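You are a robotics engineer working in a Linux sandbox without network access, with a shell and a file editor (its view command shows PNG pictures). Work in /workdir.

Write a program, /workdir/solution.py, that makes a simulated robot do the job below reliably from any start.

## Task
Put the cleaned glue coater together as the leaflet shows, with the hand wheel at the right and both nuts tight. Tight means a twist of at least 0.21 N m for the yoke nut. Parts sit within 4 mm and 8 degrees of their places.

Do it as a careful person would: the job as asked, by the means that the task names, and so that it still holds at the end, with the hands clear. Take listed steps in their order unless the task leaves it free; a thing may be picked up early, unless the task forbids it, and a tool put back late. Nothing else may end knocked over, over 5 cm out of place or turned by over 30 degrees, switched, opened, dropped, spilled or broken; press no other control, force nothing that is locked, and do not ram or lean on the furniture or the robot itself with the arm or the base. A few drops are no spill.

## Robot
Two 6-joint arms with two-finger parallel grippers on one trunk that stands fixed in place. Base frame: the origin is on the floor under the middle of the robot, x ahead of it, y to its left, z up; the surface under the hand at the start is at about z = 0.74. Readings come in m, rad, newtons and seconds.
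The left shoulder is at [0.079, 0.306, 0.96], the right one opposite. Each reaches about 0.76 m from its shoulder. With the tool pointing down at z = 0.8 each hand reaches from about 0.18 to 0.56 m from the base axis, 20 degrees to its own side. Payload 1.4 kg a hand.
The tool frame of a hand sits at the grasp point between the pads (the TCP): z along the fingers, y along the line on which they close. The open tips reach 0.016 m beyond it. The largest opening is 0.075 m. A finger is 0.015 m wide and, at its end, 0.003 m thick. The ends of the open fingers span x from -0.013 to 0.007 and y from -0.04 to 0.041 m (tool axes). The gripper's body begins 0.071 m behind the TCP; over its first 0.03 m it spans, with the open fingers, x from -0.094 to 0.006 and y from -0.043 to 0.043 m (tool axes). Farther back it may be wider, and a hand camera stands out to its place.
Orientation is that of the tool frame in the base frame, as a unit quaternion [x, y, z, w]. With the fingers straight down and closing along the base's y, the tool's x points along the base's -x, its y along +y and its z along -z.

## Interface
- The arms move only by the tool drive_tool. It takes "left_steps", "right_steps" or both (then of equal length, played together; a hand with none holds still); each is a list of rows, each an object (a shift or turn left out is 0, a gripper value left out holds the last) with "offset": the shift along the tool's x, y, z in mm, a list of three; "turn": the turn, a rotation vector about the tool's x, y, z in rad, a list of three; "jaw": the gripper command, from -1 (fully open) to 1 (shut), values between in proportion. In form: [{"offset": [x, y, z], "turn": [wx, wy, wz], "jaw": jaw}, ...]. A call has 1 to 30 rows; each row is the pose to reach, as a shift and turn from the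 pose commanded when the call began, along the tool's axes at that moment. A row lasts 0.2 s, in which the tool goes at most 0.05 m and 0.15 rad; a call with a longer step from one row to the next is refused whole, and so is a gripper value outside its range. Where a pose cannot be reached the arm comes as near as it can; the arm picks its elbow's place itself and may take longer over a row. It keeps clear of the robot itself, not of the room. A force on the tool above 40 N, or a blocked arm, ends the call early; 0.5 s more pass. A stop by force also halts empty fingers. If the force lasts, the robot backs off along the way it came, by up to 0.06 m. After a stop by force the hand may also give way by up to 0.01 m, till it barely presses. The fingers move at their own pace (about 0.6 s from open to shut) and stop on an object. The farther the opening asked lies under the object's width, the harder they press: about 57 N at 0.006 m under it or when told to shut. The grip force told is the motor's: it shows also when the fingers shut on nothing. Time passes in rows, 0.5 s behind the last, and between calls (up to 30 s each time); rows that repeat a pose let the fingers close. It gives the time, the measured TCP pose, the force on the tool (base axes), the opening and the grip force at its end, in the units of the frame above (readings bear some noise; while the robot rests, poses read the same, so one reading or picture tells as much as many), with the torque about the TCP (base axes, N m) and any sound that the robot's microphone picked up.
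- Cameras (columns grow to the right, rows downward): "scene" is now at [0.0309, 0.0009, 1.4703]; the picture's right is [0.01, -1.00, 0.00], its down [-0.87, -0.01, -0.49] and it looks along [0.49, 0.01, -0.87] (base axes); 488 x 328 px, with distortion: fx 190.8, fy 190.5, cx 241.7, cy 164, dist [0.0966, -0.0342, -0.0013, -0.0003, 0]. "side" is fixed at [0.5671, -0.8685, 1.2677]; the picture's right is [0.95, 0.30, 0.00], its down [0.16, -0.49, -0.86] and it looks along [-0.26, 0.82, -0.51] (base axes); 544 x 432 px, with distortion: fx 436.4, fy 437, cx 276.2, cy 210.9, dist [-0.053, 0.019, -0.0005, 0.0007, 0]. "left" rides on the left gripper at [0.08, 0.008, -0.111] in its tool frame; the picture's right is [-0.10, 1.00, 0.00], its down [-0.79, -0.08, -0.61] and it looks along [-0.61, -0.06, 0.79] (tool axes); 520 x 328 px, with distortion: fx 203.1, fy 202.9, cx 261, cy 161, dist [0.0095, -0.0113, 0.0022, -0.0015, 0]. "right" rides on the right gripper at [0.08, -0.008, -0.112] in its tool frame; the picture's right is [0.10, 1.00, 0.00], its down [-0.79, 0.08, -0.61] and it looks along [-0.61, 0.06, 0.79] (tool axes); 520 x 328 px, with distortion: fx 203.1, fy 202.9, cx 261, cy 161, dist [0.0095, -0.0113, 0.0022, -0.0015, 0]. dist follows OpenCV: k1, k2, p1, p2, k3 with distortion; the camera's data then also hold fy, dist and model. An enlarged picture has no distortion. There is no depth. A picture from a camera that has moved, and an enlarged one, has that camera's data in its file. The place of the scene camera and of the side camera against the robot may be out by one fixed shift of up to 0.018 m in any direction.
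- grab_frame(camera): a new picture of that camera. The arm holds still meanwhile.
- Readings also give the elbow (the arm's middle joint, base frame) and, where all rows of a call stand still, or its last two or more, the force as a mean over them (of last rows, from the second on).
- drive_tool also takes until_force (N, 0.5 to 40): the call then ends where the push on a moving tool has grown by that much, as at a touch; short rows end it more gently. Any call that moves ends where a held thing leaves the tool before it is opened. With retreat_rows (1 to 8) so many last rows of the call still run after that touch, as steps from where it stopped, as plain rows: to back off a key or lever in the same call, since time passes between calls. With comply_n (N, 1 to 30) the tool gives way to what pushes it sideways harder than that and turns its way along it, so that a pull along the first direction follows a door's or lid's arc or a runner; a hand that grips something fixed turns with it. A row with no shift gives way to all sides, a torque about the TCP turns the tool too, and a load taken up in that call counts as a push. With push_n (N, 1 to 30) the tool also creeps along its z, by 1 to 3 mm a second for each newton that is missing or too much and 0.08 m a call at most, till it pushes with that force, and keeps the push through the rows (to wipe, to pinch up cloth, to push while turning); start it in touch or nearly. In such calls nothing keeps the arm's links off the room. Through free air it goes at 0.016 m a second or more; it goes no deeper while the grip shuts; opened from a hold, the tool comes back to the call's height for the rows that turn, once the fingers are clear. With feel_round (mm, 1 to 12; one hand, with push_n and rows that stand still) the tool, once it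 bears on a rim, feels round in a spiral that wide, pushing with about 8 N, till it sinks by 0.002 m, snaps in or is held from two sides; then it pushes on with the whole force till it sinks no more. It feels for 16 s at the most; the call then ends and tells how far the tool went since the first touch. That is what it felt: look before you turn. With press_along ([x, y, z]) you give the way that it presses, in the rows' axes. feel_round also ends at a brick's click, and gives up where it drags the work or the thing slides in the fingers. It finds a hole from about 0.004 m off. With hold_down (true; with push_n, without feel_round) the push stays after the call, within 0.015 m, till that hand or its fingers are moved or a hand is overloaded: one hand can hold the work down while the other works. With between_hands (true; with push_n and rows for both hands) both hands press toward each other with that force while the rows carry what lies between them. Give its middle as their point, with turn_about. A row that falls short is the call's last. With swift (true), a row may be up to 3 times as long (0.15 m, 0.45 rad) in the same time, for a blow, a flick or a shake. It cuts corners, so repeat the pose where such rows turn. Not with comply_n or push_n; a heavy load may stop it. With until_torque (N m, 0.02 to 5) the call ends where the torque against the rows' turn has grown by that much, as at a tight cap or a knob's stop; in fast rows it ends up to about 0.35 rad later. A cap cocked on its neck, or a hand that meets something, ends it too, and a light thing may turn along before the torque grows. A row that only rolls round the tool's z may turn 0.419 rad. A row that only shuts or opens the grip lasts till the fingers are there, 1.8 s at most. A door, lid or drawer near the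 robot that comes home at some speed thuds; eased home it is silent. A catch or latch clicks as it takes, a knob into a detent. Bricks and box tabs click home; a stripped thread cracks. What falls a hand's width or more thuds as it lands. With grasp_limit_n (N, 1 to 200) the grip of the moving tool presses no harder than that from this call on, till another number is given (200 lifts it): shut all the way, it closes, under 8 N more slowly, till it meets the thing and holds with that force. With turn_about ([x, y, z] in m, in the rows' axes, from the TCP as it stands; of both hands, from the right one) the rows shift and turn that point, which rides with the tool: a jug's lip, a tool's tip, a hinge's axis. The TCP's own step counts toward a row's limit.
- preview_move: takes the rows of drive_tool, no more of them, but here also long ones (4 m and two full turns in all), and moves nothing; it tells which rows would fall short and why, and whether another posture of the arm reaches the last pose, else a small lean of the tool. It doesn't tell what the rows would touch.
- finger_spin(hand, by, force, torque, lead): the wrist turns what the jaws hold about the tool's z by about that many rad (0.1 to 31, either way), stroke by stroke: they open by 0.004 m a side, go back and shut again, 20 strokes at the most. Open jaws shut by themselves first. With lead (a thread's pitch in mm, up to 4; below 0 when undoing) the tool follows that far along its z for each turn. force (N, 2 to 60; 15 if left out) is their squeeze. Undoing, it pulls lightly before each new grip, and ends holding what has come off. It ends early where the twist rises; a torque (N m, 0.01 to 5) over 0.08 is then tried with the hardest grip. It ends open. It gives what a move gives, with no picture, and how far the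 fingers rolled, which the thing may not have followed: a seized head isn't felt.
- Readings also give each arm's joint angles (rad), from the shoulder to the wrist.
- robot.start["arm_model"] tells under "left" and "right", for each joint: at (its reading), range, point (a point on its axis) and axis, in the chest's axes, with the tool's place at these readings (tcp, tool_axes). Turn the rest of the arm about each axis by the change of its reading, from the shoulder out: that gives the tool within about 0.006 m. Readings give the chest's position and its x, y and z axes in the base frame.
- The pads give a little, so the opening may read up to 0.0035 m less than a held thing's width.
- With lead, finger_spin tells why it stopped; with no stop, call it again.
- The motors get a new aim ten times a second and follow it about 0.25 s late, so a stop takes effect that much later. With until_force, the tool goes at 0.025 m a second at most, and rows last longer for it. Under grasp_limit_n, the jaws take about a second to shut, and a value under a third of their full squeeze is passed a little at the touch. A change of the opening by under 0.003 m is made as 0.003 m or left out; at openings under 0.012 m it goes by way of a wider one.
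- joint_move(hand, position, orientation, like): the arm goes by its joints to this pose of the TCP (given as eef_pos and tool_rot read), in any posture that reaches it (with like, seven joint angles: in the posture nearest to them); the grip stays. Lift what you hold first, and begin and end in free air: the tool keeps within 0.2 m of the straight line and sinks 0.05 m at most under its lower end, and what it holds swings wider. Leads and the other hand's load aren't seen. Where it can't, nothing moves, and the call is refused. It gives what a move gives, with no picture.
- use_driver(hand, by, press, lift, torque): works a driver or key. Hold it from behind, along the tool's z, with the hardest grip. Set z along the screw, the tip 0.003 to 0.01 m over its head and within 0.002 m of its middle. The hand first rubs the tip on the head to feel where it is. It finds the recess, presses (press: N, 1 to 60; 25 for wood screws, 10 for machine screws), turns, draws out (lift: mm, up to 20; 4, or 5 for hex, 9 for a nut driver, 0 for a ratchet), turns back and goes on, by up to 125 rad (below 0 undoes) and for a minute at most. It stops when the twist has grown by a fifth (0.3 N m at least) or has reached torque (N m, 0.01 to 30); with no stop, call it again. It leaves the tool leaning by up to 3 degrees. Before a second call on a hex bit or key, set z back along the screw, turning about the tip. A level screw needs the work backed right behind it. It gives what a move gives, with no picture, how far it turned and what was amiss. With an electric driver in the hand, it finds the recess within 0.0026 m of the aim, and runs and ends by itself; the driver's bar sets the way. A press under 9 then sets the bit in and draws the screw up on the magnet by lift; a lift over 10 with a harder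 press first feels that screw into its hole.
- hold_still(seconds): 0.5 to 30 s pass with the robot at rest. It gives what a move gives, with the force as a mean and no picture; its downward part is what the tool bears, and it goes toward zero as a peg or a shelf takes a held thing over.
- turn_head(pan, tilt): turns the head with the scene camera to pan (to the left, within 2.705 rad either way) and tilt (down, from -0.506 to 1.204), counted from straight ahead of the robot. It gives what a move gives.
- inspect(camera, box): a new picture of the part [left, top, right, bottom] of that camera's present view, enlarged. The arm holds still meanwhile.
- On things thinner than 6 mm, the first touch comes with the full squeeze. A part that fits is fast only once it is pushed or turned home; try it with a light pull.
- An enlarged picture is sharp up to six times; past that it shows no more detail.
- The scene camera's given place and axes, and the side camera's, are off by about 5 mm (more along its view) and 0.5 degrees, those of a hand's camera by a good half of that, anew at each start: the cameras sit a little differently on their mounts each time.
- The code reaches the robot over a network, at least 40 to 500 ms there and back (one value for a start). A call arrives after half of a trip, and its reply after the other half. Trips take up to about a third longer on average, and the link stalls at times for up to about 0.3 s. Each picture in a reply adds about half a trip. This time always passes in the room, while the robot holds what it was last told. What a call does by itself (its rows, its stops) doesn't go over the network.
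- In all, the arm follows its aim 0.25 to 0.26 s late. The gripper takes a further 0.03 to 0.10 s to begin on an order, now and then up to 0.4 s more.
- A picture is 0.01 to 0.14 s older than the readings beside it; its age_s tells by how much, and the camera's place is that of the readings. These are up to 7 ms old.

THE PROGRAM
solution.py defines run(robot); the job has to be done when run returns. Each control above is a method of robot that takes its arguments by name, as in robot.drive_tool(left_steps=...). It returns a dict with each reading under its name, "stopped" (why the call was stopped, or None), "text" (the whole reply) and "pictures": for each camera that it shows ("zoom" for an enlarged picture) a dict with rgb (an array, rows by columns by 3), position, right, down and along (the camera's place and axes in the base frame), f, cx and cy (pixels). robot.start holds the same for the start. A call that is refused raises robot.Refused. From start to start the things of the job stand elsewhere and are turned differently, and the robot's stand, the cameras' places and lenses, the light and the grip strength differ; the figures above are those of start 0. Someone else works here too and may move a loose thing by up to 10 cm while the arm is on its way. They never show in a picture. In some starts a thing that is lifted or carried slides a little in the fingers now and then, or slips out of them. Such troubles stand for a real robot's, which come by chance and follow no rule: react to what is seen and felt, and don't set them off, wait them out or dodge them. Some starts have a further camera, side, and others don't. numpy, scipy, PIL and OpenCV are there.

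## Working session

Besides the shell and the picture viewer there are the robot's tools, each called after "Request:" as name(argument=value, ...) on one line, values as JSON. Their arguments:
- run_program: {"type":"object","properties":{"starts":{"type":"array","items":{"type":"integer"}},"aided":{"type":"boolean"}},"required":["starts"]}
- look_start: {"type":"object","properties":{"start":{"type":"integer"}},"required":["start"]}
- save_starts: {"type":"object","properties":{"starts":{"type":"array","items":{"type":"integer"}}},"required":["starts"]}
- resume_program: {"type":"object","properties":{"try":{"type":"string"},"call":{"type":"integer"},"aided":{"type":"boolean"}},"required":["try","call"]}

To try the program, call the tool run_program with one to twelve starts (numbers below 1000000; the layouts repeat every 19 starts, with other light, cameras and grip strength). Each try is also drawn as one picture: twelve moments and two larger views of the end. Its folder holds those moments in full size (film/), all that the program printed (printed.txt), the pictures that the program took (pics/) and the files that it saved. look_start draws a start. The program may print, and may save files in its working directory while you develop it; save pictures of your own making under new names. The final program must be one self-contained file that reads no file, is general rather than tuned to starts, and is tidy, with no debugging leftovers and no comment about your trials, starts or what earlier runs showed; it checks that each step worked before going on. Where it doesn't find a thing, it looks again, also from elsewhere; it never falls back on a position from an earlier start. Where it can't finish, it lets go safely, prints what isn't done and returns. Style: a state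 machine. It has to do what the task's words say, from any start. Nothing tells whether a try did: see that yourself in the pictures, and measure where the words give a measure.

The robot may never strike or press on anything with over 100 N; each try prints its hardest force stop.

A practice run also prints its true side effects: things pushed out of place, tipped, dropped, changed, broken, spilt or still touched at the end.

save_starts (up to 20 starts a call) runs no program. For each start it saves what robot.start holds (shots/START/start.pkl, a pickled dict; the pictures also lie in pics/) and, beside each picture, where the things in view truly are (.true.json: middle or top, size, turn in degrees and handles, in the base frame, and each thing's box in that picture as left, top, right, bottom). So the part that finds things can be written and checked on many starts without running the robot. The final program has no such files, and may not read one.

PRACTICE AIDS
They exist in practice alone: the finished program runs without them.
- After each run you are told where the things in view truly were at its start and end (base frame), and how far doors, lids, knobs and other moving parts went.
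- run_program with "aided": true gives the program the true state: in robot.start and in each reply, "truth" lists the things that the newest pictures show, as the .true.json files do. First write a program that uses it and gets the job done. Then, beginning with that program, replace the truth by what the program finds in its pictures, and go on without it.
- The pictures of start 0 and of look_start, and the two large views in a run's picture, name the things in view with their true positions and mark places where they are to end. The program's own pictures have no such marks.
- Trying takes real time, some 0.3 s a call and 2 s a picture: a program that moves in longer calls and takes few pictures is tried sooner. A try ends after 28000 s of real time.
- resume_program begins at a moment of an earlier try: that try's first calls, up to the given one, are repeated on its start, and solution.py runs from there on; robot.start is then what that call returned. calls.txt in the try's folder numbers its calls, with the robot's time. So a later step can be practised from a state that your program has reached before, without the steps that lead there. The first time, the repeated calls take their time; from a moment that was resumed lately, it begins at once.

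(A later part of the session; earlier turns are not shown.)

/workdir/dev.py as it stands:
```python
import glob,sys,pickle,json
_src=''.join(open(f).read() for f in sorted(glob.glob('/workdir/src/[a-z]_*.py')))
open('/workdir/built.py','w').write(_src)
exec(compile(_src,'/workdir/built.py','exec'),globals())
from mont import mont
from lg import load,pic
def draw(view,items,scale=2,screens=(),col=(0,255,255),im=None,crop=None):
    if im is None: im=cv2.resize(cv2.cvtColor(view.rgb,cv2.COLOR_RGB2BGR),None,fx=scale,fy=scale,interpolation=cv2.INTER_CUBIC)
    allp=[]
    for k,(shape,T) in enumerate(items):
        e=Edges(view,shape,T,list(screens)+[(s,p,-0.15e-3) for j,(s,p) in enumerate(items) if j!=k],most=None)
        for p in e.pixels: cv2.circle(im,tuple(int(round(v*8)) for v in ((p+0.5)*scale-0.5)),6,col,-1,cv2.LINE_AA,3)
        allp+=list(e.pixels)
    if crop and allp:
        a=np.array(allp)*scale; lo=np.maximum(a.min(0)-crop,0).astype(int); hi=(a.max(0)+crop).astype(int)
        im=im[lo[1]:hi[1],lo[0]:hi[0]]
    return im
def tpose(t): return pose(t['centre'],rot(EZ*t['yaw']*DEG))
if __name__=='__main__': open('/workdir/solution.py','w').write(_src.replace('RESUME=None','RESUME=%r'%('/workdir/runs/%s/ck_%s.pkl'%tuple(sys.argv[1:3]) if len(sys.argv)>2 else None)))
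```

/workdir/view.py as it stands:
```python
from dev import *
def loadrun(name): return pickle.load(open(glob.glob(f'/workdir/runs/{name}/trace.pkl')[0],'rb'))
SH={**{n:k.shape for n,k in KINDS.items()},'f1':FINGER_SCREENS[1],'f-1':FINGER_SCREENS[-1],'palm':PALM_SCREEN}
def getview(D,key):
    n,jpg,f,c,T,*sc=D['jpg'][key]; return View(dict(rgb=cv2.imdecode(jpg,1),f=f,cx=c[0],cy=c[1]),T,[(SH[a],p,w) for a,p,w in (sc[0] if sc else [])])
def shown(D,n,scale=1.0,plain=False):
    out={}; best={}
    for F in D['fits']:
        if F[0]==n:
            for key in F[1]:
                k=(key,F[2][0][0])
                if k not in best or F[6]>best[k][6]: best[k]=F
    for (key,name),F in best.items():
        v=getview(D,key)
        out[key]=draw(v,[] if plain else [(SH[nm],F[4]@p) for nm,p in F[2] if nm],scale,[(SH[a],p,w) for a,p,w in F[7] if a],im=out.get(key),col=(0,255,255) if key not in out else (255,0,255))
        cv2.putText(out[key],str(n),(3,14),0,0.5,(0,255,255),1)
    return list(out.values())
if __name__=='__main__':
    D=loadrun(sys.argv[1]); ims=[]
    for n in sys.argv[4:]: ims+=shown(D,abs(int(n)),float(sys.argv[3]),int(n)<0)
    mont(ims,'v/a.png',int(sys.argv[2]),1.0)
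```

Request:
run_program(starts=[1,3,9,31,6,35,29,33,34,36,24], aided=true)

```text
start 1: the program ran to its end; ended at 2471 s after 1215 calls; force stops 0; side effects: none; picture: runs/031_start1/film.png
truly, at the start (base frame, m): coater frame middle [0.485, 0.103, 0.814], turned -90.0 degrees; glue trough middle [0.308, 0.561, 0.76], turned 125.0 degrees; feed table middle [0.318, 0.332, 0.773], turned -179.0 degrees; steel roller middle [0.426, 0.404, 0.777], turned -90.0 degrees; rubber roller middle [0.506, 0.415, 0.777], turned -90.0 degrees; yoke middle [0.58, 0.405, 0.761], turned -90.0 degrees; lower bearing middle [0.317, -0.335, 0.757], turned 0.0 degrees; middle bearing middle [0.329, -0.285, 0.77], turned -101.0 degrees; upper bearing middle [0.316, -0.21, 0.761], turned -119.0 degrees; spring sleeve middle [0.487, -0.346, 0.759], turned 164.0 degrees; lower bearing middle [0.424, -0.083, 0.757], turned 20.0 degrees; middle bearing middle [0.387, -0.323, 0.77], turned -173.0 degrees; upper bearing middle [0.426, -0.225, 0.761], turned -113.0 degrees; spring sleeve middle [0.467, -0.287, 0.759], turned 23.0 degrees; yoke nut middle [0.779, -0.187, 0.748], turned -57.0 degrees; yoke nut middle [0.575, -0.252, 0.757], turned 157.0 degrees
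truly, at the end (base frame, m): coater frame middle [0.371, 0.081, 0.814], turned -90.0 degrees; glue trough middle [0.388, 0.081, 0.765], turned -90.0 degrees; feed table middle [0.335, 0.081, 0.778], turned 90.0 degrees; steel roller middle [0.389, 0.071, 0.784], turned -90.0 degrees; rubber roller middle [0.389, 0.081, 0.825], turned 90.0 degrees; yoke middle [0.389, 0.082, 0.867], turned -90.0 degrees; lower bearing middle [0.389, 0.16, 0.776], turned -90.0 degrees; yoke nut middle [0.367, 0.159, 0.879], turned -55.0 degrees; yoke nut middle [0.411, 0.003, 0.879], turned -87.0 degrees; roller board middle [0.455, 0.405, 0.76], turned -90.0 degrees
fit: the middle bearing has slipped
fit: the middle bearing has slipped
take: the nut is not where it was
fit: the nut has slipped
The glue coater is together and both nuts are tight.

start 3: the program ran to its end; ended at 2109 s after 1067 calls; force stops 0; side effects: none; picture: runs/031_start3/film.png
truly, at the start (base frame, m): coater frame middle [0.537, 0.065, 0.814], turned 80.0 degrees; glue trough middle [0.385, 0.437, 0.76], turned -91.0 degrees; feed table middle [0.36, 0.261, 0.773], turned -122.0 degrees; steel roller middle [0.479, 0.359, 0.777], turned -91.0 degrees; rubber roller middle [0.559, 0.368, 0.777], turned -91.0 degrees; yoke middle [0.633, 0.357, 0.761], turned -91.0 degrees; lower bearing middle [0.351, -0.303, 0.757], turned -178.0 degrees; middle bearing middle [0.345, -0.216, 0.77], turned 65.0 degrees; upper bearing middle [0.546, -0.197, 0.761], turned 151.0 degrees; spring sleeve middle [0.439, -0.297, 0.759], turned 8.0 degrees; lower bearing middle [0.487, -0.122, 0.757], turned 71.0 degrees; middle bearing middle [0.452, -0.184, 0.77], turned -153.0 degrees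; upper bearing middle [0.563, -0.273, 0.761], turned 113.0 degrees; spring sleeve middle [0.482, -0.332, 0.759], turned -93.0 degrees; yoke nut middle [0.748, -0.216, 0.748], turned 156.0 degrees; yoke nut middle [0.759, -0.305, 0.748], turned -104.0 degrees
truly, at the end (base frame, m): coater frame middle [0.418, 0.056, 0.814], turned 81.0 degrees; glue trough middle [0.401, 0.06, 0.765], turned 80.0 degrees; feed table middle [0.453, 0.051, 0.778], turned 81.0 degrees; steel roller middle [0.402, 0.071, 0.784], turned 81.0 degrees; rubber roller middle [0.4, 0.06, 0.825], turned 81.0 degrees; yoke middle [0.4, 0.06, 0.867], turned -99.0 degrees; lower bearing middle [0.387, -0.018, 0.776], turned 81.0 degrees; middle bearing middle [0.413, 0.137, 0.805], turned 81.0 degrees; upper bearing middle [0.387, -0.018, 0.838], turned 81.0 degrees; spring sleeve middle [0.387, -0.018, 0.851], turned -104.0 degrees; lower bearing middle [0.413, 0.136, 0.776], turned 81.0 degrees; middle bearing middle [0.387, -0.018, 0.805], turned 81.0 degrees; upper bearing middle [0.413, 0.136, 0.838], turned 81.0 degrees; spring sleeve middle [0.413, 0.136, 0.851], turned -175.0 degrees; yoke nut middle [0.409, -0.021, 0.879], turned -145.0 degrees; yoke nut middle [0.391, 0.14, 0.879], turned -46.0 degrees
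fit: the middle bearing has slipped
fit: the rubber roller has slipped
inspect: the nut is not where it was
The glue coater is together and both nuts are tight.

start 9: the program ran to its end; ended at 2178 s after 1038 calls; force stops 0; side effects: none; picture: runs/031_start9/film.png
truly, at the start (base frame, m): coater frame middle [0.466, 0.019, 0.814], turned -95.0 degrees; glue trough middle [0.322, 0.409, 0.76], turned -58.0 degrees; feed table middle [0.325, 0.25, 0.773], turned 83.0 degrees; steel roller middle [0.426, 0.304, 0.777], turned -90.0 degrees; rubber roller middle [0.506, 0.315, 0.777], turned -90.0 degrees; yoke middle [0.58, 0.305, 0.761], turned -90.0 degrees; lower bearing middle [0.366, -0.353, 0.757], turned -158.0 degrees; middle bearing middle [0.328, -0.201, 0.77], turned 133.0 degrees; upper bearing middle [0.483, -0.453, 0.758], turned 4.0 degrees; spring sleeve middle [0.278, -0.393, 0.75], turned -124.0 degrees; lower bearing middle [0.435, -0.17, 0.757], turned -72.0 degrees; middle bearing middle [0.565, -0.487, 0.75], turned 70.0 degrees; upper bearing middle [0.426, -0.347, 0.761], turned -44.0 degrees; spring sleeve middle [0.518, -0.409, 0.759], turned 14.0 degrees; yoke nut middle [0.687, -0.29, 0.748], turned 162.0 degrees; yoke nut middle [0.756, -0.363, 0.748], turned -100.0 degrees
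truly, at the end (base frame, m): coater frame middle [0.374, 0.02, 0.814], turned -94.0 degrees; glue trough middle [0.392, 0.018, 0.765], turned 87.0 degrees; feed table middle [0.338, 0.023, 0.778], turned -95.0 degrees; steel roller middle [0.391, 0.006, 0.784], turned -94.0 degrees; rubber roller middle [0.392, 0.019, 0.825], turned 86.0 degrees; yoke middle [0.393, 0.019, 0.867], turned -94.0 degrees; middle bearing middle [0.386, -0.06, 0.805], turned 86.0 degrees; lower bearing middle [0.387, -0.06, 0.776], turned -94.0 degrees; upper bearing middle [0.386, -0.06, 0.838], turned -94.0 degrees; spring sleeve middle [0.386, -0.06, 0.851], turned -27.0 degrees; yoke nut middle [0.376, 0.098, 0.879], turned 117.0 degrees; yoke nut middle [0.408, -0.061, 0.879], turned 1.0 degrees; roller board middle [0.455, 0.305, 0.76], turned -90.0 degrees
take: something is in the right arm's way
The glue coater is together and both nuts are tight.

start 31: the program ran to its end; ended at 2303 s after 1101 calls; force stops 0; side effects: none; picture: runs/031_start31/film.png
truly, at the start (base frame, m): coater frame middle [0.555, 0.015, 0.814], turned -90.0 degrees; glue trough middle [0.374, 0.444, 0.76], turned 104.0 degrees; feed table middle [0.37, 0.126, 0.769], turned 102.0 degrees; steel roller middle [0.48, 0.325, 0.777], turned -87.0 degrees; rubber roller middle [0.559, 0.34, 0.777], turned -87.0 degrees; yoke middle [0.634, 0.334, 0.761], turned -87.0 degrees; lower bearing middle [0.531, -0.43, 0.757], turned 99.0 degrees; middle bearing middle [0.343, -0.199, 0.77], turned 53.0 degrees; upper bearing middle [0.417, -0.232, 0.761], turned 85.0 degrees; spring sleeve middle [0.466, -0.243, 0.759], turned -39.0 degrees; lower bearing middle [0.525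, -0.154, 0.757], turned 110.0 degrees; middle bearing middle [0.366, -0.341, 0.77], turned -151.0 degrees; upper bearing middle [0.48, -0.316, 0.761], turned 72.0 degrees; spring sleeve middle [0.524, -0.326, 0.759], turned -128.0 degrees; yoke nut middle [0.634, -0.177, 0.757], turned -10.0 degrees; yoke nut middle [0.641, -0.233, 0.757], turned 18.0 degrees
truly, at the end (base frame, m): coater frame middle [0.39, 0.028, 0.814], turned -89.0 degrees; glue trough middle [0.407, 0.028, 0.765], turned -88.0 degrees; feed table middle [0.354, 0.028, 0.778], turned 91.0 degrees; steel roller middle [0.408, 0.019, 0.784], turned -89.0 degrees; rubber roller middle [0.408, 0.03, 0.825], turned 91.0 degrees; yoke middle [0.407, 0.028, 0.867], turned -89.0 degrees; upper bearing middle [0.409, -0.05, 0.838], turned 91.0 degrees; spring sleeve middle [0.409, -0.05, 0.851], turned -30.0 degrees; lower bearing middle [0.41, -0.05, 0.776], turned 91.0 degrees; middle bearing middle [0.409, -0.05, 0.805], turned -89.0 degrees; upper bearing middle [0.405, 0.107, 0.838], turned 91.0 degrees; yoke nut middle [0.384, 0.106, 0.879], turned 132.0 degrees; yoke nut middle [0.431, -0.049, 0.879], turned -127.0 degrees
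set_down: the feed table has slipped
screw: something is in the right arm's way
The glue coater is together and both nuts are tight.

start 6: the program ran to its end; ended at 2235 s after 1016 calls; force stops 0; side effects: none; picture: runs/031_start6/film.png
truly, at the start (base frame, m): coater frame middle [0.544, 0.006, 0.814], turned 14.0 degrees; glue trough middle [0.359, 0.468, 0.756], turned -135.0 degrees; feed table middle [0.375, 0.158, 0.773], turned 145.0 degrees; steel roller middle [0.479, 0.275, 0.777], turned -84.0 degrees; rubber roller middle [0.558, 0.294, 0.777], turned -84.0 degrees; yoke middle [0.633, 0.292, 0.761], turned -84.0 degrees; lower bearing middle [0.329, -0.244, 0.757], turned -38.0 degrees; middle bearing middle [0.624, -0.432, 0.77], turned 127.0 degrees; upper bearing middle [0.329, -0.363, 0.761], turned -144.0 degrees; spring sleeve middle [0.382, -0.249, 0.759], turned -114.0 degrees; lower bearing middle [0.519, -0.205, 0.757], turned -41.0 degrees; middle bearing middle [0.396, -0.206, 0.77], turned 50.0 degrees; upper bearing middle [0.539, -0.379, 0.761], turned 27.0 degrees; spring sleeve middle [0.459, -0.337, 0.759], turned -61.0 degrees; yoke nut middle [0.638, -0.205, 0.757], turned -82.0 degrees; yoke nut middle [0.608, -0.378, 0.757], turned -156.0 degrees
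truly, at the end (base frame, m): coater frame middle [0.437, 0.002, 0.814], turned 12.0 degrees; glue trough middle [0.434, 0.021, 0.765], turned -168.0 degrees; feed table middle [0.445, -0.033, 0.778], turned -167.0 degrees; steel roller middle [0.443, 0.022, 0.784], turned 12.0 degrees; rubber roller middle [0.434, 0.02, 0.825], turned -168.0 degrees; yoke middle [0.433, 0.019, 0.867], turned -168.0 degrees; lower bearing middle [0.357, 0.004, 0.776], turned 12.0 degrees; middle bearing middle [0.51, 0.037, 0.805], turned -168.0 degrees; upper bearing middle [0.357, 0.003, 0.838], turned 13.0 degrees; lower bearing middle [0.509, 0.037, 0.776], turned 12.0 degrees; middle bearing middle [0.357, 0.004, 0.805], turned -168.0 degrees; upper bearing middle [0.509, 0.036, 0.838], turned -168.0 degrees; spring sleeve middle [0.357, 0.003, 0.851], turned 41.0 degrees; yoke nut middle [0.505, 0.058, 0.879], turned 160.0 degrees; yoke nut middle [0.362, -0.018, 0.879], turned -131.0 degrees
fit: the lower bearing has slipped
fit: the right arm cannot reach where it should go
The glue coater is together and both nuts are tight.

start 35: the program ran to its end; ended at 2446 s after 1131 calls; force stops 0; side effects: none; picture: runs/031_start35/film.png
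truly, at the start (base frame, m): coater frame middle [0.563, 0.014, 0.814], turned -149.0 degrees; glue trough middle [0.43, 0.38, 0.76], turned -90.0 degrees; feed table middle [0.411, 0.222, 0.773], turned -173.0 degrees; steel roller middle [0.526, 0.304, 0.777], turned -90.0 degrees; rubber roller middle [0.606, 0.315, 0.777], turned -90.0 degrees; yoke middle [0.68, 0.305, 0.761], turned -90.0 degrees; lower bearing middle [0.509, -0.174, 0.757], turned 14.0 degrees; middle bearing middle [0.44, -0.475, 0.756], turned -179.0 degrees; upper bearing middle [0.455, -0.268, 0.761], turned 62.0 degrees; spring sleeve middle [0.436, -0.173, 0.759], turned 100.0 degrees; lower bearing middle [0.565, -0.175, 0.757], turned -90.0 degrees; middle bearing middle [0.444, -0.308, 0.77], turned 93.0 degrees; upper bearing middle [0.539, -0.41, 0.761], turned 58.0 degrees; spring sleeve middle [0.509, -0.318, 0.759], turned -64.0 degrees; yoke nut middle [0.626, -0.228, 0.757], turned -97.0 degrees; yoke nut middle [0.793, -0.265, 0.748], turned 136.0 degrees
truly, at the end (base frame, m): coater frame middle [0.501, 0.026, 0.814], turned -146.0 degrees; glue trough middle [0.511, 0.012, 0.765], turned -146.0 degrees; feed table middle [0.48, 0.056, 0.778], turned -146.0 degrees; steel roller middle [0.5, 0.004, 0.784], turned -146.0 degrees; rubber roller middle [0.509, 0.01, 0.825], turned 34.0 degrees; yoke middle [0.512, 0.011, 0.867], turned -146.0 degrees; lower bearing middle [0.446, -0.033, 0.776], turned 34.0 degrees; middle bearing middle [0.576, 0.054, 0.805], turned 34.0 degrees; upper bearing middle [0.445, -0.033, 0.838], turned -146.0 degrees; spring sleeve middle [0.445, -0.033, 0.851], turned -133.0 degrees; lower bearing middle [0.576, 0.054, 0.776], turned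 -146.0 degrees; middle bearing middle [0.445, -0.032, 0.805], turned -146.0 degrees; upper bearing middle [0.576, 0.054, 0.838], turned 34.0 degrees; spring sleeve middle [0.576, 0.054, 0.851], turned -75.0 degrees; yoke nut middle [0.458, -0.051, 0.879], turned 127.0 degrees; yoke nut middle [0.564, 0.072, 0.879], turned 129.0 degrees
The glue coater is together and both nuts are tight.

start 29: the program ran to its end; ended at 1937 s after 957 calls; force stops 0; side effects: none; picture: runs/031_start29/film.png
truly, at the start (base frame, m): coater frame middle [0.508, 0.06, 0.814], turned -83.0 degrees; glue trough middle [0.365, 0.421, 0.76], turned -115.0 degrees; feed table middle [0.396, 0.259, 0.773], turned 60.0 degrees; steel roller middle [0.478, 0.376, 0.777], turned -88.0 degrees; rubber roller middle [0.557, 0.39, 0.777], turned -88.0 degrees; yoke middle [0.632, 0.383, 0.761], turned -88.0 degrees; lower bearing middle [0.455, -0.169, 0.757], turned -55.0 degrees; middle bearing middle [0.342, -0.203, 0.77], turned -4.0 degrees; upper bearing middle [0.384, -0.294, 0.761], turned -49.0 degrees; spring sleeve middle [0.533, -0.402, 0.747], turned -16.0 degrees; lower bearing middle [0.538, -0.085, 0.757], turned -40.0 degrees; middle bearing middle [0.515, -0.195, 0.77], turned -90.0 degrees; upper bearing middle [0.492, -0.301, 0.761], turned -125.0 degrees; spring sleeve middle [0.584, -0.329, 0.759], turned -106.0 degrees; yoke nut middle [0.575, -0.209, 0.757], turned -125.0 degrees; yoke nut middle [0.657, -0.229, 0.757], turned -9.0 degrees
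truly, at the end (base frame, m): coater frame middle [0.405, 0.052, 0.814], turned -84.0 degrees; glue trough middle [0.423, 0.053, 0.765], turned 97.0 degrees; feed table middle [0.37, 0.049, 0.778], turned -84.0 degrees; steel roller middle [0.424, 0.045, 0.784], turned -84.0 degrees; rubber roller middle [0.423, 0.054, 0.825], turned 96.0 degrees; yoke middle [0.423, 0.054, 0.867], turned -84.0 degrees; lower bearing middle [0.432, -0.024, 0.776], turned -84.0 degrees; middle bearing middle [0.432, -0.024, 0.805], turned -84.0 degrees; upper bearing middle [0.415, 0.131, 0.838], turned -83.0 degrees; spring sleeve middle [0.414, 0.131, 0.851], turned -150.0 degrees; lower bearing middle [0.415, 0.132, 0.776], turned -84.0 degrees; middle bearing middle [0.415, 0.132, 0.805], turned -84.0 degrees; upper bearing middle [0.432, -0.024, 0.838], turned -84.0 degrees; spring sleeve middle [0.431, -0.024, 0.851], turned -149.0 degrees; yoke nut middle [0.453, -0.021, 0.879], turned 85.0 degrees; yoke nut middle [0.393, 0.129, 0.879], turned 125.0 degrees
take: the upper bearing is not where it was
The glue coater is together and both nuts are tight.

start 33: the program ran to its end; ended at 2330 s after 1119 calls; force stops 0; side effects: none; picture: runs/031_start33/film.png
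truly, at the start (base frame, m): coater frame middle [0.541, 0.049, 0.814], turned -16.0 degrees; glue trough middle [0.392, 0.521, 0.758], turned 169.0 degrees; feed table middle [0.394, 0.156, 0.757], turned -176.0 degrees; steel roller middle [0.478, 0.352, 0.777], turned -91.0 degrees; rubber roller middle [0.558, 0.361, 0.777], turned -91.0 degrees; yoke middle [0.632, 0.349, 0.761], turned -91.0 degrees; lower bearing middle [0.355, -0.142, 0.757], turned -10.0 degrees; middle bearing middle [0.341, -0.226, 0.77], turned -7.0 degrees; upper bearing middle [0.51, -0.415, 0.75], turned 67.0 degrees; spring sleeve middle [0.597, -0.4, 0.75], turned 136.0 degrees; lower bearing middle [0.481, -0.131, 0.757], turned 6.0 degrees; middle bearing middle [0.373, -0.31, 0.77], turned 69.0 degrees; upper bearing middle [0.453, -0.289, 0.761], turned 140.0 degrees; spring sleeve middle [0.571, -0.272, 0.759], turned 21.0 degrees; yoke nut middle [0.726, -0.182, 0.748], turned 148.0 degrees; yoke nut middle [0.598, -0.335, 0.757], turned 18.0 degrees
truly, at the end (base frame, m): coater frame middle [0.433, 0.03, 0.814], turned -15.0 degrees; glue trough middle [0.439, 0.049, 0.765], turned 165.0 degrees; feed table middle [0.423, -0.005, 0.778], turned -16.0 degrees; steel roller middle [0.448, 0.046, 0.784], turned -15.0 degrees; rubber roller middle [0.437, 0.049, 0.825], turned 165.0 degrees; yoke middle [0.438, 0.048, 0.867], turned 165.0 degrees; lower bearing middle [0.363, 0.068, 0.776], turned -15.0 degrees; middle bearing middle [0.363, 0.069, 0.805], turned -15.0 degrees; upper bearing middle [0.514, 0.028, 0.838], turned -15.0 degrees; spring sleeve middle [0.514, 0.028, 0.851], turned -71.0 degrees; lower bearing middle [0.514, 0.028, 0.776], turned -15.0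 degrees; middle bearing middle [0.514, 0.028, 0.805], turned 165.0 degrees; upper bearing middle [0.362, 0.069, 0.838], turned 165.0 degrees; spring sleeve middle [0.362, 0.069, 0.851], turned 114.0 degrees; yoke nut middle [0.519, 0.049, 0.879], turned 132.0 degrees; yoke nut middle [0.357, 0.047, 0.879], turned 34.0 degrees
pull: the left arm finds no free way
screw: something is in the left arm's way
screw: the left arm was stopped: stopped in row 12 (left hand): the held thing left the tool; the commanded pose is now the measured one
screw: the right arm was stopped: stopped in row 2 (right hand): the held thing left the tool; the commanded pose is now the measured one
The glue coater is together and both nuts are tight.

start 34: the program ran to its end; ended at 1889 s after 1006 calls; force stops 0; side effects: none; picture: runs/031_start34/film.png
truly, at the start (base frame, m): coater frame middle [0.55, 0.053, 0.814], turned 156.0 degrees; glue trough middle [0.367, 0.51, 0.76], turned 166.0 degrees; feed table middle [0.346, 0.266, 0.773], turned -120.0 degrees; steel roller middle [0.477, 0.357, 0.777], turned -91.0 degrees; rubber roller middle [0.557, 0.366, 0.777], turned -91.0 degrees; yoke middle [0.631, 0.355, 0.761], turned -91.0 degrees; lower bearing middle [0.393, -0.227, 0.757], turned 133.0 degrees; middle bearing middle [0.332, -0.217, 0.77], turned 155.0 degrees; upper bearing middle [0.49, -0.215, 0.761], turned 1.0 degrees; spring sleeve middle [0.337, -0.142, 0.759], turned -48.0 degrees; lower bearing middle [0.488, -0.157, 0.757], turned 123.0 degrees; middle bearing middle [0.608, -0.377, 0.77], turned 140.0 degrees; upper bearing middle [0.461, -0.359, 0.761], turned 7.0 degrees; spring sleeve middle [0.496, -0.304, 0.759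], turned -116.0 degrees; yoke nut middle [0.607, -0.202, 0.757], turned 86.0 degrees; yoke nut middle [0.639, -0.253, 0.757], turned -39.0 degrees
truly, at the end (base frame, m): coater frame middle [0.443, 0.041, 0.814], turned 156.0 degrees; glue trough middle [0.435, 0.026, 0.765], turned 156.0 degrees; feed table middle [0.457, 0.075, 0.778], turned 156.0 degrees; steel roller middle [0.423, 0.03, 0.784], turned 156.0 degrees; rubber roller middle [0.433, 0.026, 0.825], turned -24.0 degrees; yoke middle [0.435, 0.024, 0.867], turned 156.0 degrees; lower bearing middle [0.507, -0.007, 0.776], turned 156.0 degrees; middle bearing middle [0.507, -0.007, 0.805], turned 156.0 degrees; upper bearing middle [0.363, 0.057, 0.838], turned -24.0 degrees; lower bearing middle [0.364, 0.057, 0.776], turned 156.0 degrees; middle bearing middle [0.363, 0.057, 0.805], turned 156.0 degrees; upper bearing middle [0.507, -0.008, 0.838], turned 156.0 degrees; yoke nut middle [0.355, 0.037, 0.879], turned -151.0 degrees; yoke nut middle [0.515, 0.013, 0.879], turned -5.0 degrees
The glue coater is together and both nuts are tight.

start 36: the program ran to its end; ended at 2800 s after 1295 calls; force stops 0; side effects: none; picture: runs/031_start36/film.png
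truly, at the start (base frame, m): coater frame middle [0.584, -0.003, 0.814], turned 161.0 degrees; glue trough middle [0.438, 0.386, 0.76], turned 76.0 degrees; feed table middle [0.388, 0.152, 0.773], turned -69.0 degrees; steel roller middle [0.531, 0.287, 0.777], turned -95.0 degrees; rubber roller middle [0.612, 0.291, 0.777], turned -95.0 degrees; yoke middle [0.685, 0.274, 0.761], turned -95.0 degrees; lower bearing middle [0.521, -0.411, 0.757], turned -5.0 degrees; middle bearing middle [0.522, -0.263, 0.77], turned -132.0 degrees; upper bearing middle [0.39, -0.355, 0.761], turned -86.0 degrees; spring sleeve middle [0.397, -0.261, 0.759], turned 113.0 degrees; lower bearing middle [0.564, -0.204, 0.757], turned 52.0 degrees; middle bearing middle [0.576, -0.259, 0.77], turned -88.0 degrees; upper bearing middle [0.517, -0.371, 0.761], turned -100.0 degrees; spring sleeve middle [0.575, -0.351, 0.759], turned 5.0 degrees; yoke nut middle [0.639, -0.199, 0.757], turned -148.0 degrees; yoke nut middle [0.774, -0.288, 0.748], turned 75.0 degrees
truly, at the end (base frame, m): coater frame middle [0.501, -0.019, 0.814], turned 159.0 degrees; glue trough middle [0.494, -0.035, 0.765], turned -21.0 degrees; feed table middle [0.388, 0.152, 0.773], turned -69.0 degrees; steel roller middle [0.484, -0.032, 0.784], turned 159.0 degrees; rubber roller middle [0.494, -0.036, 0.825], turned 159.0 degrees; yoke middle [0.494, -0.036, 0.867], turned 159.0 degrees; lower bearing middle [0.421, -0.008, 0.776], turned -21.0 degrees; middle bearing middle [0.421, -0.008, 0.805], turned -21.0 degrees; upper bearing middle [0.421, -0.009, 0.838], turned -21.0 degrees; lower bearing middle [0.568, -0.064, 0.776], turned 159.0 degrees; middle bearing middle [0.568, -0.063, 0.805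], turned -21.0 degrees; upper bearing middle [0.568, -0.064, 0.838], turned -21.0 degrees; yoke nut middle [0.414, -0.03, 0.879], turned -156.0 degrees; yoke nut middle [0.774, -0.288, 0.748], turned 75.0 degrees
fit: the middle bearing does not go in
screw: the right arm was stopped: stopped in row 12 (right hand): the held thing left the tool; the commanded pose is now the measured one
inspect: the nut is not where it was
inspect: the nut is not where it was
inspect: the nut is not where it was
inspect: the nut is not where it was
inspect: the nut is not where it was
inspect: the nut is not where it was
inspect: the nut is not where it was
choose: no nut is in sight
choose: no nut is in sight
choose: no nut is in sight
Not done: nut, feed table

start 24: the program ran to its end; ended at 2603 s after 1083 calls; force stops 0; side effects: none; picture: runs/031_start24/film.png
truly, at the start (base frame, m): coater frame middle [0.508, 0.062, 0.814], turned -103.0 degrees; glue trough middle [0.38, 0.43, 0.76], turned -90.0 degrees; feed table middle [0.361, 0.292, 0.773], turned 8.0 degrees; steel roller middle [0.476, 0.354, 0.777], turned -90.0 degrees; rubber roller middle [0.556, 0.365, 0.777], turned -90.0 degrees; yoke middle [0.63, 0.355, 0.761], turned -90.0 degrees; lower bearing middle [0.571, -0.383, 0.757], turned -97.0 degrees; middle bearing middle [0.365, -0.268, 0.77], turned 43.0 degrees; upper bearing middle [0.392, -0.368, 0.761], turned -24.0 degrees; spring sleeve middle [0.344, -0.137, 0.759], turned -39.0 degrees; lower bearing middle [0.546, -0.096, 0.757], turned -118.0 degrees; middle bearing middle [0.471, -0.365, 0.77], turned -38.0 degrees; upper bearing middle [0.447, -0.278, 0.761], turned 119.0 degrees; spring sleeve middle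 [0.558, -0.259, 0.759], turned -38.0 degrees; yoke nut middle [0.681, -0.172, 0.752], turned -71.0 degrees; yoke nut middle [0.761, -0.206, 0.748], turned -145.0 degrees
truly, at the end (base frame, m): coater frame middle [0.414, 0.057, 0.814], turned -103.0 degrees; glue trough middle [0.43, 0.053, 0.765], turned 77.0 degrees; feed table middle [0.379, 0.065, 0.778], turned -103.0 degrees; steel roller middle [0.429, 0.044, 0.784], turned -103.0 degrees; rubber roller middle [0.431, 0.053, 0.825], turned 77.0 degrees; yoke middle [0.431, 0.054, 0.867], turned -103.0 degrees; lower bearing middle [0.414, -0.023, 0.776], turned -103.0 degrees; middle bearing middle [0.449, 0.13, 0.805], turned 77.0 degrees; upper bearing middle [0.414, -0.022, 0.838], turned -103.0 degrees; spring sleeve middle [0.414, -0.022, 0.851], turned -170.0 degrees; lower bearing middle [0.449, 0.13, 0.776], turned -103.0 degrees; middle bearing middle [0.414, -0.023, 0.805], turned -103.0 degrees; upper bearing middle [0.448, 0.129, 0.838], turned 77.0 degrees; spring sleeve middle [0.448, 0.129, 0.851], turned 29.0 degrees; yoke nut middle [0.427, 0.134, 0.879], turned 166.0 degrees; yoke nut middle [0.436, -0.027, 0.879], turned -44.0 degrees
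take: the lower bearing does not sit right in the fingers
The glue coater is together and both nuts are tight.
```

```bash
cd /workdir; cat src/i_fit.py; grep -v candidate runs/031_start36/notes.txt | awk '$1>=900' | cut -c1-170 | head -150
```

```text
# ---------------------------------------------------------------- fitting a part

class Fitting:
    """A held part on its way into a seat.  Heights count from the seat; axes are the frame's."""

    SHIFTS = [0.7 * MM * np.sqrt(k) * rot(2.4 * k * EZ)[0, :2] for k in range(14)]
    SPIRAL = 7 * np.pi * np.sqrt(np.arange(1, 79) / 78)
    WEIGHT = 1.8

    def __init__(self, arm, bench, leg):
        self.arm, self.bench, self.seat = arm, bench, leg.goal.seat
        self.drop = leg.goal.drop_for(leg.leave)
        self.at = self.seat.home(inv(bench.frame.T) @ leg.leave @ arm.grip)
        if self.seat.kind is SLEEVE:
            pins = [apply(inv(bench.frame.T), t.place) for t in bench.things if t.kind is UPPER]
            self.at[:2, 3] = min(pins, key=lambda pin: norm(pin - self.at[:3, 3]))[:2]
        self.foot = np.r_[self.at[:2, 3], self.seat.kind.lowest(self.at)]
        self.deep = min(0.55 * self.seat.mouth, 4 * MM)

    def over(self, height, shift=(0, 0), lean=(0, 0), spin=0):
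        """The tool pose that holds the part so high, shifted, leaning and turned."""
        leaning = about(self.foot, rot(np.r_[lean, spin])) @ self.at
        return self.bench.frame.T @ shifted(leaning, np.r_[shift, height]) @ inv(self.arm.grip)

    def push(self, x, y, z):
        return self.bench.frame.T[:3, :3] @ (x, y, z)

    @property
    def offset(self):
        """Where the part's foot is, from its place in the seat."""
        return apply(inv(self.bench.frame.T) @ self.arm.load @ inv(self.at), self.foot) - self.foot

    def look(self, spread):
        """Measures the part in the fingers, and the frame."""
        arm, bench = self.arm, self.bench
        views = [arm.look(extent(self.seat.kind.shape, arm.load), 10 * MM)]
        measure_grip(arm, bench, views[0], 1 * MM)
        if not sight_frame(arm, bench, views, spread):
            raise Trouble("the frame does not show where it was")

    def approaches(self):
        """The shifts and leans in which the gripper has room at the mouth, the larger leans first."""
        arm, seat = self.arm, self.seat
        cloud, ways = self.bench.cloud([arm.held]), []
        for size, corner in itertools.product((1, 0.6, 0.25), np.array([(1, 1), (-1, -1), (1, -1), (-1, 1)])):
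            aside, lean = seat.aside * corner, seat.lean * corner[::-1] * size
            tools = np.array([self.over(seat.mouth + h * MM, aside * s, lean) for h, s in ((6, 1), (0, 1), (-3, 0))])
            apart = self.bench.clearance(arm.linkage, tools, arm.gap, cloud)[0].min()
            slack = arm.linkage.slack(arm.linkage.joints(tools)).min()
            if apart > 1.5 * MM and slack > 0.02 and not any(np.allclose(aside, w[0]) for w in ways):
                ways.append((aside, lean))
        return ways or [(seat.aside * s, (0, 0)) for s in SIDES]

    @property
    def depth(self):
        """How far the part has gone into its guides."""
        return self.seat.mouth - self.offset[2]

    def stir(self, shift):
        """Rests the part lightly on its guides and slides it round in a widening spiral till it sinks."""
        arm, low, rub = self.arm, self.seat.mouth - 1 * MM, self.seat.rub
        hover = self.over(low + 4.5 * MM, shift)
        arm.move(hover, pace=2 * MM)
        arm.settle(hover, 1 * MM)
        a = self.offset
        arm.press((self.over(low, shift), NO_PUSH), (self.over(low, shift), -self.WEIGHT * EZ), pace=1 * MM)
        note("  stir", np.array(shift) / MM, *[(v - self.seat.mouth * EZ) / MM for v in (a, self.offset)])
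        for angles in np.split(self.SPIRAL, 6):
            if self.depth > self.deep:
                break
            stages = []
            for angle in angles:
                out, along = rot(EZ * angle)[:2, :2].T
                spot = shift + out * angle * 0.23 * MM
                stages.append((self.over(low, spot, spin=1.2 * DEG * np.sin(2.4 * angle)),
                               self.WEIGHT * self.push(*rub * along, -1)))
            arm.press(*stages)
            note("    at", spot / MM, (self.offset - self.seat.mouth * EZ) / MM, (spot - self.offset[:2]) @ along / MM)

    def catch(self, aside, lean):
        """Sets the part on its guides, slides it till an edge catches, and rights it."""
        arm, mouth = self.arm, self.seat.mouth
        x, y = -np.sign(aside) * self.seat.shove
        hover = self.over(mouth + 6 * MM, aside, lean)
        arm.move(self.over(mouth + 9 * MM), hover, pace=4 * MM)
        arm.settle(hover)
        arm.press((self.over(mouth - 3 * MM, aside, lean), NO_PUSH), pace=2 * MM)
        arm.press((self.over(mouth - 3 * MM, -aside / 3, lean), self.push(x, y, -1)), pace=1 * MM)
        arm.press((self.over(mouth - 4 * MM, -aside / 3), self.push(x / 2, y / 2, -2)),
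                  (self.over(max(mouth - 14 * MM, self.drop - 3 * MM)), NO_PUSH))
        note("  catch", aside / MM, np.array(lean) / DEG, (self.offset - mouth * EZ) / MM)

    def descend(self):
        """Takes the part past the studs to just above its guides."""
        arm, seat = self.arm, self.seat
        for shift in self.SHIFTS[:1] + self.SHIFTS[5:10]:
            arm.settle(self.over(seat.clear, shift))
            arm.press((self.over(seat.mouth + 9 * MM, shift), NO_PUSH), pace=4 * MM)
            note("  descend", (self.offset - seat.mouth * EZ) / MM)
            if self.offset[2] < seat.mouth + 15 * MM:
                return
            arm.press((self.over(seat.clear, self.offset[:2]), NO_PUSH))
            self.look(1.5 * MM)
        raise Trouble(f"the {seat.kind.name} does not get past the studs")

    def enter(self):
        """Brings the part from above into its guides."""
        arm, seat = self.arm, self.seat
        arm.travel(self.bench, self.over(seat.clear))
        self.look(2.5 * MM)
        self.descend()
        for attempt, shift in enumerate(self.SHIFTS):
            self.look(1 * MM)
            catches, stirs = divmod(attempt, seat.stirs + 1)
            if stirs < seat.stirs:
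                self.stir(shift)
            else:
                ways = self.approaches()
                self.catch(*ways[(seat.tries + catches) % len(ways)])
            if self.depth > self.deep - 1.5 * MM:
                arm.relax()
                self.look(1.5 * MM)
                note("  depth", (self.offset - seat.mouth * EZ) / MM, mm(step_between(self.bench.frame.T @ self.at, arm.load))[3:])
                if self.depth > self.deep and norm(self.offset[:2]) < 4.5 * MM:
                    return
            arm.press((self.over(seat.mouth + 7 * MM, self.offset[:2]), NO_PUSH))
        raise Trouble(f"the {seat.kind.name} does not go in")

    def lower(self):
        """Takes the part down its guides to where it is let go."""
        arm, seat = self.arm, self.seat
        for force in (1, 2):
            if self.offset[2] > self.drop + 1.7 * force * MM:
                out = self.push(seat.outward * force, 0, 0)
                arm.press((self.over(min(self.offset[2], self.drop + 9 * MM)), out),
                          (self.over(self.drop - 1 * MM), out - 1.5 * force * EZ * (self.drop == 0)), pace=3 * MM)
                note("  down", self.drop / MM, self.offset / MM)
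                arm.relax()


class Screwing:
    """A nut on its stud, and the strokes in which an arm turns it."""

    PITCH = 1.25 * MM
    TIGHT = 0.45

    def __init__(self, arm, bench, seat, tools):
        self.arm, self.bench, self.nut, self.tools = arm, bench, seat.thing, tools
        self.home = bench.frame.T @ seat.at
        self.height = self.nut.place[2] - self.home[2, 3]
        self.advance = self.PITCH * (len(tools) - 1) * STROKE_STEP / (2 * np.pi)
        self.running = [0.12]

    def path(self):
        return self.arm.linkage.joints(shifted(self.tools, max(self.height, 0) * EZ))

    def look(self):
        """Measures how high the nut stands."""
        arm, bench, nut = self.arm, self.bench, self.nut
        nut.T = shifted(self.home, self.height * EZ)
        views = [arm.look(extent(NUT.shape, nut.T), 10 * MM)]
        if sight_frame(arm, bench, views, 2 * MM):
            known = prior((0.6 * MM, 0.6 * MM, 2 * MM), 1 * DEG)
            found = fit(views[:1], [(NUT.shape, ALONE)], nut.T, known, 5 * MM, screens_near(bench, nut))
            note("nut", found.share, (found.T[2, 3] - self.home[2, 3]) / MM)
            if found.share > 0.3:
                self.height = found.T[2, 3] - self.home[2, 3]

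    def turn(self, path, first, last):
        """Turns the gripped nut along a part of the stroke; gives the torque beyond that of free running."""
        self.arm.follow(path[first + 1:last + 1], np.tile(-EZ, (last - first, 1)))
        return -self.arm.twist(self.nut.place, np.sign(path[last] - path[last - 1])) - np.median(self.running)

    def stroke(self):
        """Grips the nut and turns it, near its seat in small steps; tells whether it is tight."""
        arm, path = self.arm, self.path()
        arm.set_jaws(0.0)
        if not 25 * MM < arm.gap < 31 * MM:
            raise Trouble("the nut is not between the fingers")
        at, torque, free = 0, 0.0, int((self.height - 0.9 * MM) / self.advance * (len(path) - 1))
        while at < len(path) - 1 and torque < self.TIGHT:
            until = min(at + 1 if torque > 0.15 else max(free, at + 2), len(path) - 1)
            at, torque = until, self.turn(path, at, until)
            note("  turn", at, torque, self.height / MM, mm(step_between(arm.linkage.tool(path[at]), arm.tool)))
        if free >= at and torque < 0.2:
            self.running.append(torque + np.median(self.running))
        arm.set_jaws(STROKE_OPENING)
        self.height -= self.advance * at / (len(path) - 1)
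        return at, torque >= self.TIGHT

    def tighten(self):
        """Runs the nut down and makes it tight."""
        arm, at = self.arm, len(self.tools) // 2
        arm.opening = STROKE_OPENING
        arm.travel(self.bench, backed(shifted(self.tools[at], self.height * EZ), 40 * MM))
        self.look()
        arm.move(shifted(self.tools[at], self.height * EZ))
        turned = 0.0
        for count in itertools.count(1):
            arm.follow(np.vstack([self.path()[at::-1], self.path()[0]]))
            at, tight = self.stroke()
            turned += self.advance
            if tight or count % 3 == 0 or self.height < 2.5 * MM:
                self.look()
            if tight and self.height < 2 * MM or turned > 20 * MM:
                break
        arm.move(backed(arm.tool, STAND_OFF))
        self.nut.T = shifted(self.home, max(self.height, 0) * EZ)
        if not tight:
            raise Trouble("a nut does not get tight")
900 grip 0.54 809.21 [ 0.2 -0.1 -0.2  0.   0.1 -0.1]
901 frame 0.65 [-0.1  0.2  0.7  0.   0.   0. ]
901   depth [-0.909  0.08  -6.673] [-0.   0.4  0.1]
902   down 8.5 [ 0.629 -0.309  6.952]
906 STATE CHECK
909 frame 0.7 [ 0.5  2.7 -0.1  0.3 -0.6  0.3]
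913 frame 0.69 [ 2.5  1.3  1.7  0.1 -0.6  0.4]
913 CHECK nut 0.72 1601.52 [-0.7  0.3  8.2 -0.3  1.2 -0.2] 0.22
914    TRUE yoke nut [ 78.  23. 147.] 91.0 0
914 STATE CHOOSE
914 STATE SCREW
914 STROKES 0 21 9.9
917 frame 0.72 [ 1.   0.3 -0.4  0.3 -0.7  0. ]
917 nut 0.77 8.44
921   turn 20 0.02 8.44 [-1.  -0.  -1.6  0.2  0.5  0.7]
925   turn 20 0.03 7.92 [-2.5  1.5 -2.3  0.3  0.8  0.9]
929   turn 20 0.0 7.39 [-1.5  0.7 -2.3  0.2  0.7  0.8]
932 frame 0.73 [ 0.5  0.5 -0.5  0.1 -0.   0.2]
932 nut 0.66 7.05
935   turn 20 0.0 7.05 [-1.3  0.3 -2.8 -0.1  0.4  0.8]
939   turn 20 -0.05 6.53 [-2.   0.9 -1.4  0.1  0.7  0.6]
943   turn 20 0.01 6.01 [-0.6  0.3 -2.4  0.   0.1  0.8]
946 frame 0.73 [-0.3 -0.   0.6 -0.1  0.1 -0.1]
946 nut 0.6 5.31
949   turn 20 -0.04 5.31 [-1.9  0.6 -2.8 -0.   0.4  0.6]
953   turn 20 -0.01 4.78 [-1.7  0.6 -3.4  0.1  0.7  0.7]
957   turn 20 -0.04 4.26 [-1.  -0.2 -3.9 -0.1  0.3  0.5]
960 frame 0.73 [-0.1 -0.4  0.  -0.1 -0.1  0. ]
960 nut 0.59 3.79
963   turn 20 -0.0 3.79 [-1.6  0.3 -5.4 -0.   0.8  0.7]
967   turn 20 -0.03 3.27 [-1.   0.5 -1.6 -0.   0.2  0.6]
971   turn 20 -0.03 2.74 [-1.1  0.1 -3.6  0.1  0.4  0.5]
974 frame 0.74 [ 0.2 -0.2 -0.3  0.   0.  -0.1]
974 nut 0.65 2.38
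977   turn 20 -0.03 2.38 [-1.9  1.  -2.6  0.2  0.7  0.6]
980 frame 0.74 [ 0.2  0.7  0.2  0.  -0.   0.1]
980 nut 0.6 1.96
983   turn 20 -0.01 1.96 [-0.8  0.1 -2.9  0.1  0.6  0.6]
986 frame 0.74 [-0.4  0.3 -0.1  0.   0.   0. ]
986 nut 0.58 1.52
989   turn 20 0.04 1.52 [-7.7  4.7 -2.3  0.6  1.4  1.5]
992 frame 0.75 [ 0.4 -0.6  0.1 -0.  -0.  -0.1]
992 nut 0.42 1.14
995 STOPPED stopped in row 12 (right hand): the held thing left the tool; the commanded pose is now the measured one
995 TROUBLE the right arm was stopped: stopped in row 12 (right hand): the held thing left the tool; the commanded pose is now the measured one
995 STATE RECOVER
998 STATE CHOOSE
998 STATE SEARCH
1014 follow frame 0.69 [ 0.2  0.6 -1.   0.1 -0.4  0.2]
1014 STATE CHOOSE
1014 STATE SCREW
1014 STROKES 0 21 19.9
1017 frame 0.7 [ 0.1 -0.7  0.2  0.3 -0.5 -0.1]
1017 nut 0.47 0.51
1021   turn 2 0.28 0.51 [-0.2  1.7  0.6  0.6 -0.5  2.2]
1022   turn 3 0.14 0.51 [-0.   0.   0.4  0.2  0.   1.2]
1023   turn 5 1.13 0.51 [ 0.7  1.3  0.2  0.2 -1.1  6.7]
1026 frame 0.69 [-0.1  1.6  0.4  0.   0.1  0.2]
1026 nut 0.45 0.1
1027 STATE CHOOSE
1027 STATE INSPECT
1031 recognise nut 0.4 434.36 [-1.4  4.5 -2.5  0.9  0.7  4.1]
1031 TROUBLE the nut is not where it was
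1031 STATE RECOVER
1033 STATE CHOOSE
1033 STATE SEARCH
1049 follow frame 0.69 [ 0.2  0.6 -1.   0.1 -0.4  0.2]
1049 found nut 0.81 [ 0.784 -0.286  0.748]
1049 STATE CHOOSE
1049 STATE INSPECT
1053 recognise nut 0.39 438.86 [-2.3 -1.2 -1.4  1.4  0.5 -2.3]
1053 TROUBLE the nut is not where it was
1053 STATE RECOVER
1055 STATE CHOOSE
1055 STATE SEARCH
1071 follow frame 0.69 [ 0.2  0.6 -1.   0.1 -0.4  0.2]
1071 found nut 0.65 [ 0.784 -0.286  0.748]
1071 STATE CHOOSE
1071 STATE INSPECT
1075 recognise nut 0.4 443.34 [-2.1 -0.3 -1.5  1.6  0.6 -2. ]
1075 TROUBLE the nut is not where it was
1075 STATE RECOVER
1077 STATE CHOOSE
1077 STATE SEARCH
1093 follow frame 0.69 [ 0.2  0.6 -1.   0.1 -0.4  0.2]
1093 found nut 0.59 [ 0.379 -0.332  0.756]
1093 STATE CHOOSE
1093 STATE INSPECT
1098 recognise nut 0.22 188.86 [10.1 48.1  9.5  0.6  8.7 -0.3]
1098 TROUBLE the nut is not where it was
1098 STATE RECOVER
1100 STATE CHOOSE
1100 STATE SEARCH
1117 follow frame 0.69 [ 0.2  0.6 -1.   0.1 -0.4  0.2]
1117 found nut 0.57 [ 0.381 -0.249  0.756]
1117 STATE CHOOSE
1117 STATE INSPECT
1122 recognise nut 0.26 282.06 [-26.4  20.8  -3.7   0.2  12.3   1.1]
1122 TROUBLE the nut is not where it was
1122 STATE RECOVER
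1124 STATE CHOOSE
1124 STATE SEARCH
1141 follow frame 0.69 [ 0.2  0.6 -1.   0.1 -0.4  0.2]
1141 found nut 0.56 [ 0.388 -0.133  0.76 ]
1141 STATE CHOOSE
1141 STATE INSPECT
1145 recognise nut 0.22 246.65 [  6.1 -17.8   5.5   4.2  15.2   1.5]
1145 TROUBLE the nut is not where it was
1145 STATE RECOVER
1147 STATE CHOOSE
1147 STATE SEARCH
1163 follow frame 0.69 [ 0.2  0.6 -1.   0.1 -0.4  0.2]
1163 found nut 0.57 [ 0.384 -0.365  0.759]
1163 STATE CHOOSE
1163 STATE INSPECT
1167 recognise nut 0.25 299.35 [   6.9  -29.9    1.8   -2.5 -162.9   -2. ]
1167 TROUBLE the nut is not where it was
1167 STATE RECOVER
1169 STATE CHOOSE
1169 STATE SEARCH
1186 follow frame 0.69 [ 0.2  0.6 -1.   0.1 -0.4  0.2]
1210 STATE CHOOSE
1210 TROUBLE no nut is in sight
1210 STATE RECOVER
1212 STATE CHOOSE
1212 STATE SEARCH
1228 follow frame 0.69 [ 0.2  0.6 -1.   0.1 -0.4  0.2]
1251 STATE CHOOSE
1251 TROUBLE no nut is in sight
1251 STATE RECOVER
1253 STATE CHOOSE
1253 STATE SEARCH
1269 follow frame 0.69 [ 0.2  0.6 -1.   0.1 -0.4  0.2]
1292 STATE CHOOSE
1292 TROUBLE no nut is in sight
1292 STATE RECOVER
1294 STATE CHOOSE
1294 STATE FINISH
```

```bash
cd /workdir && python3 view.py 031_start36 2 1.3 1031 -1031
```

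```text
(no output)
```

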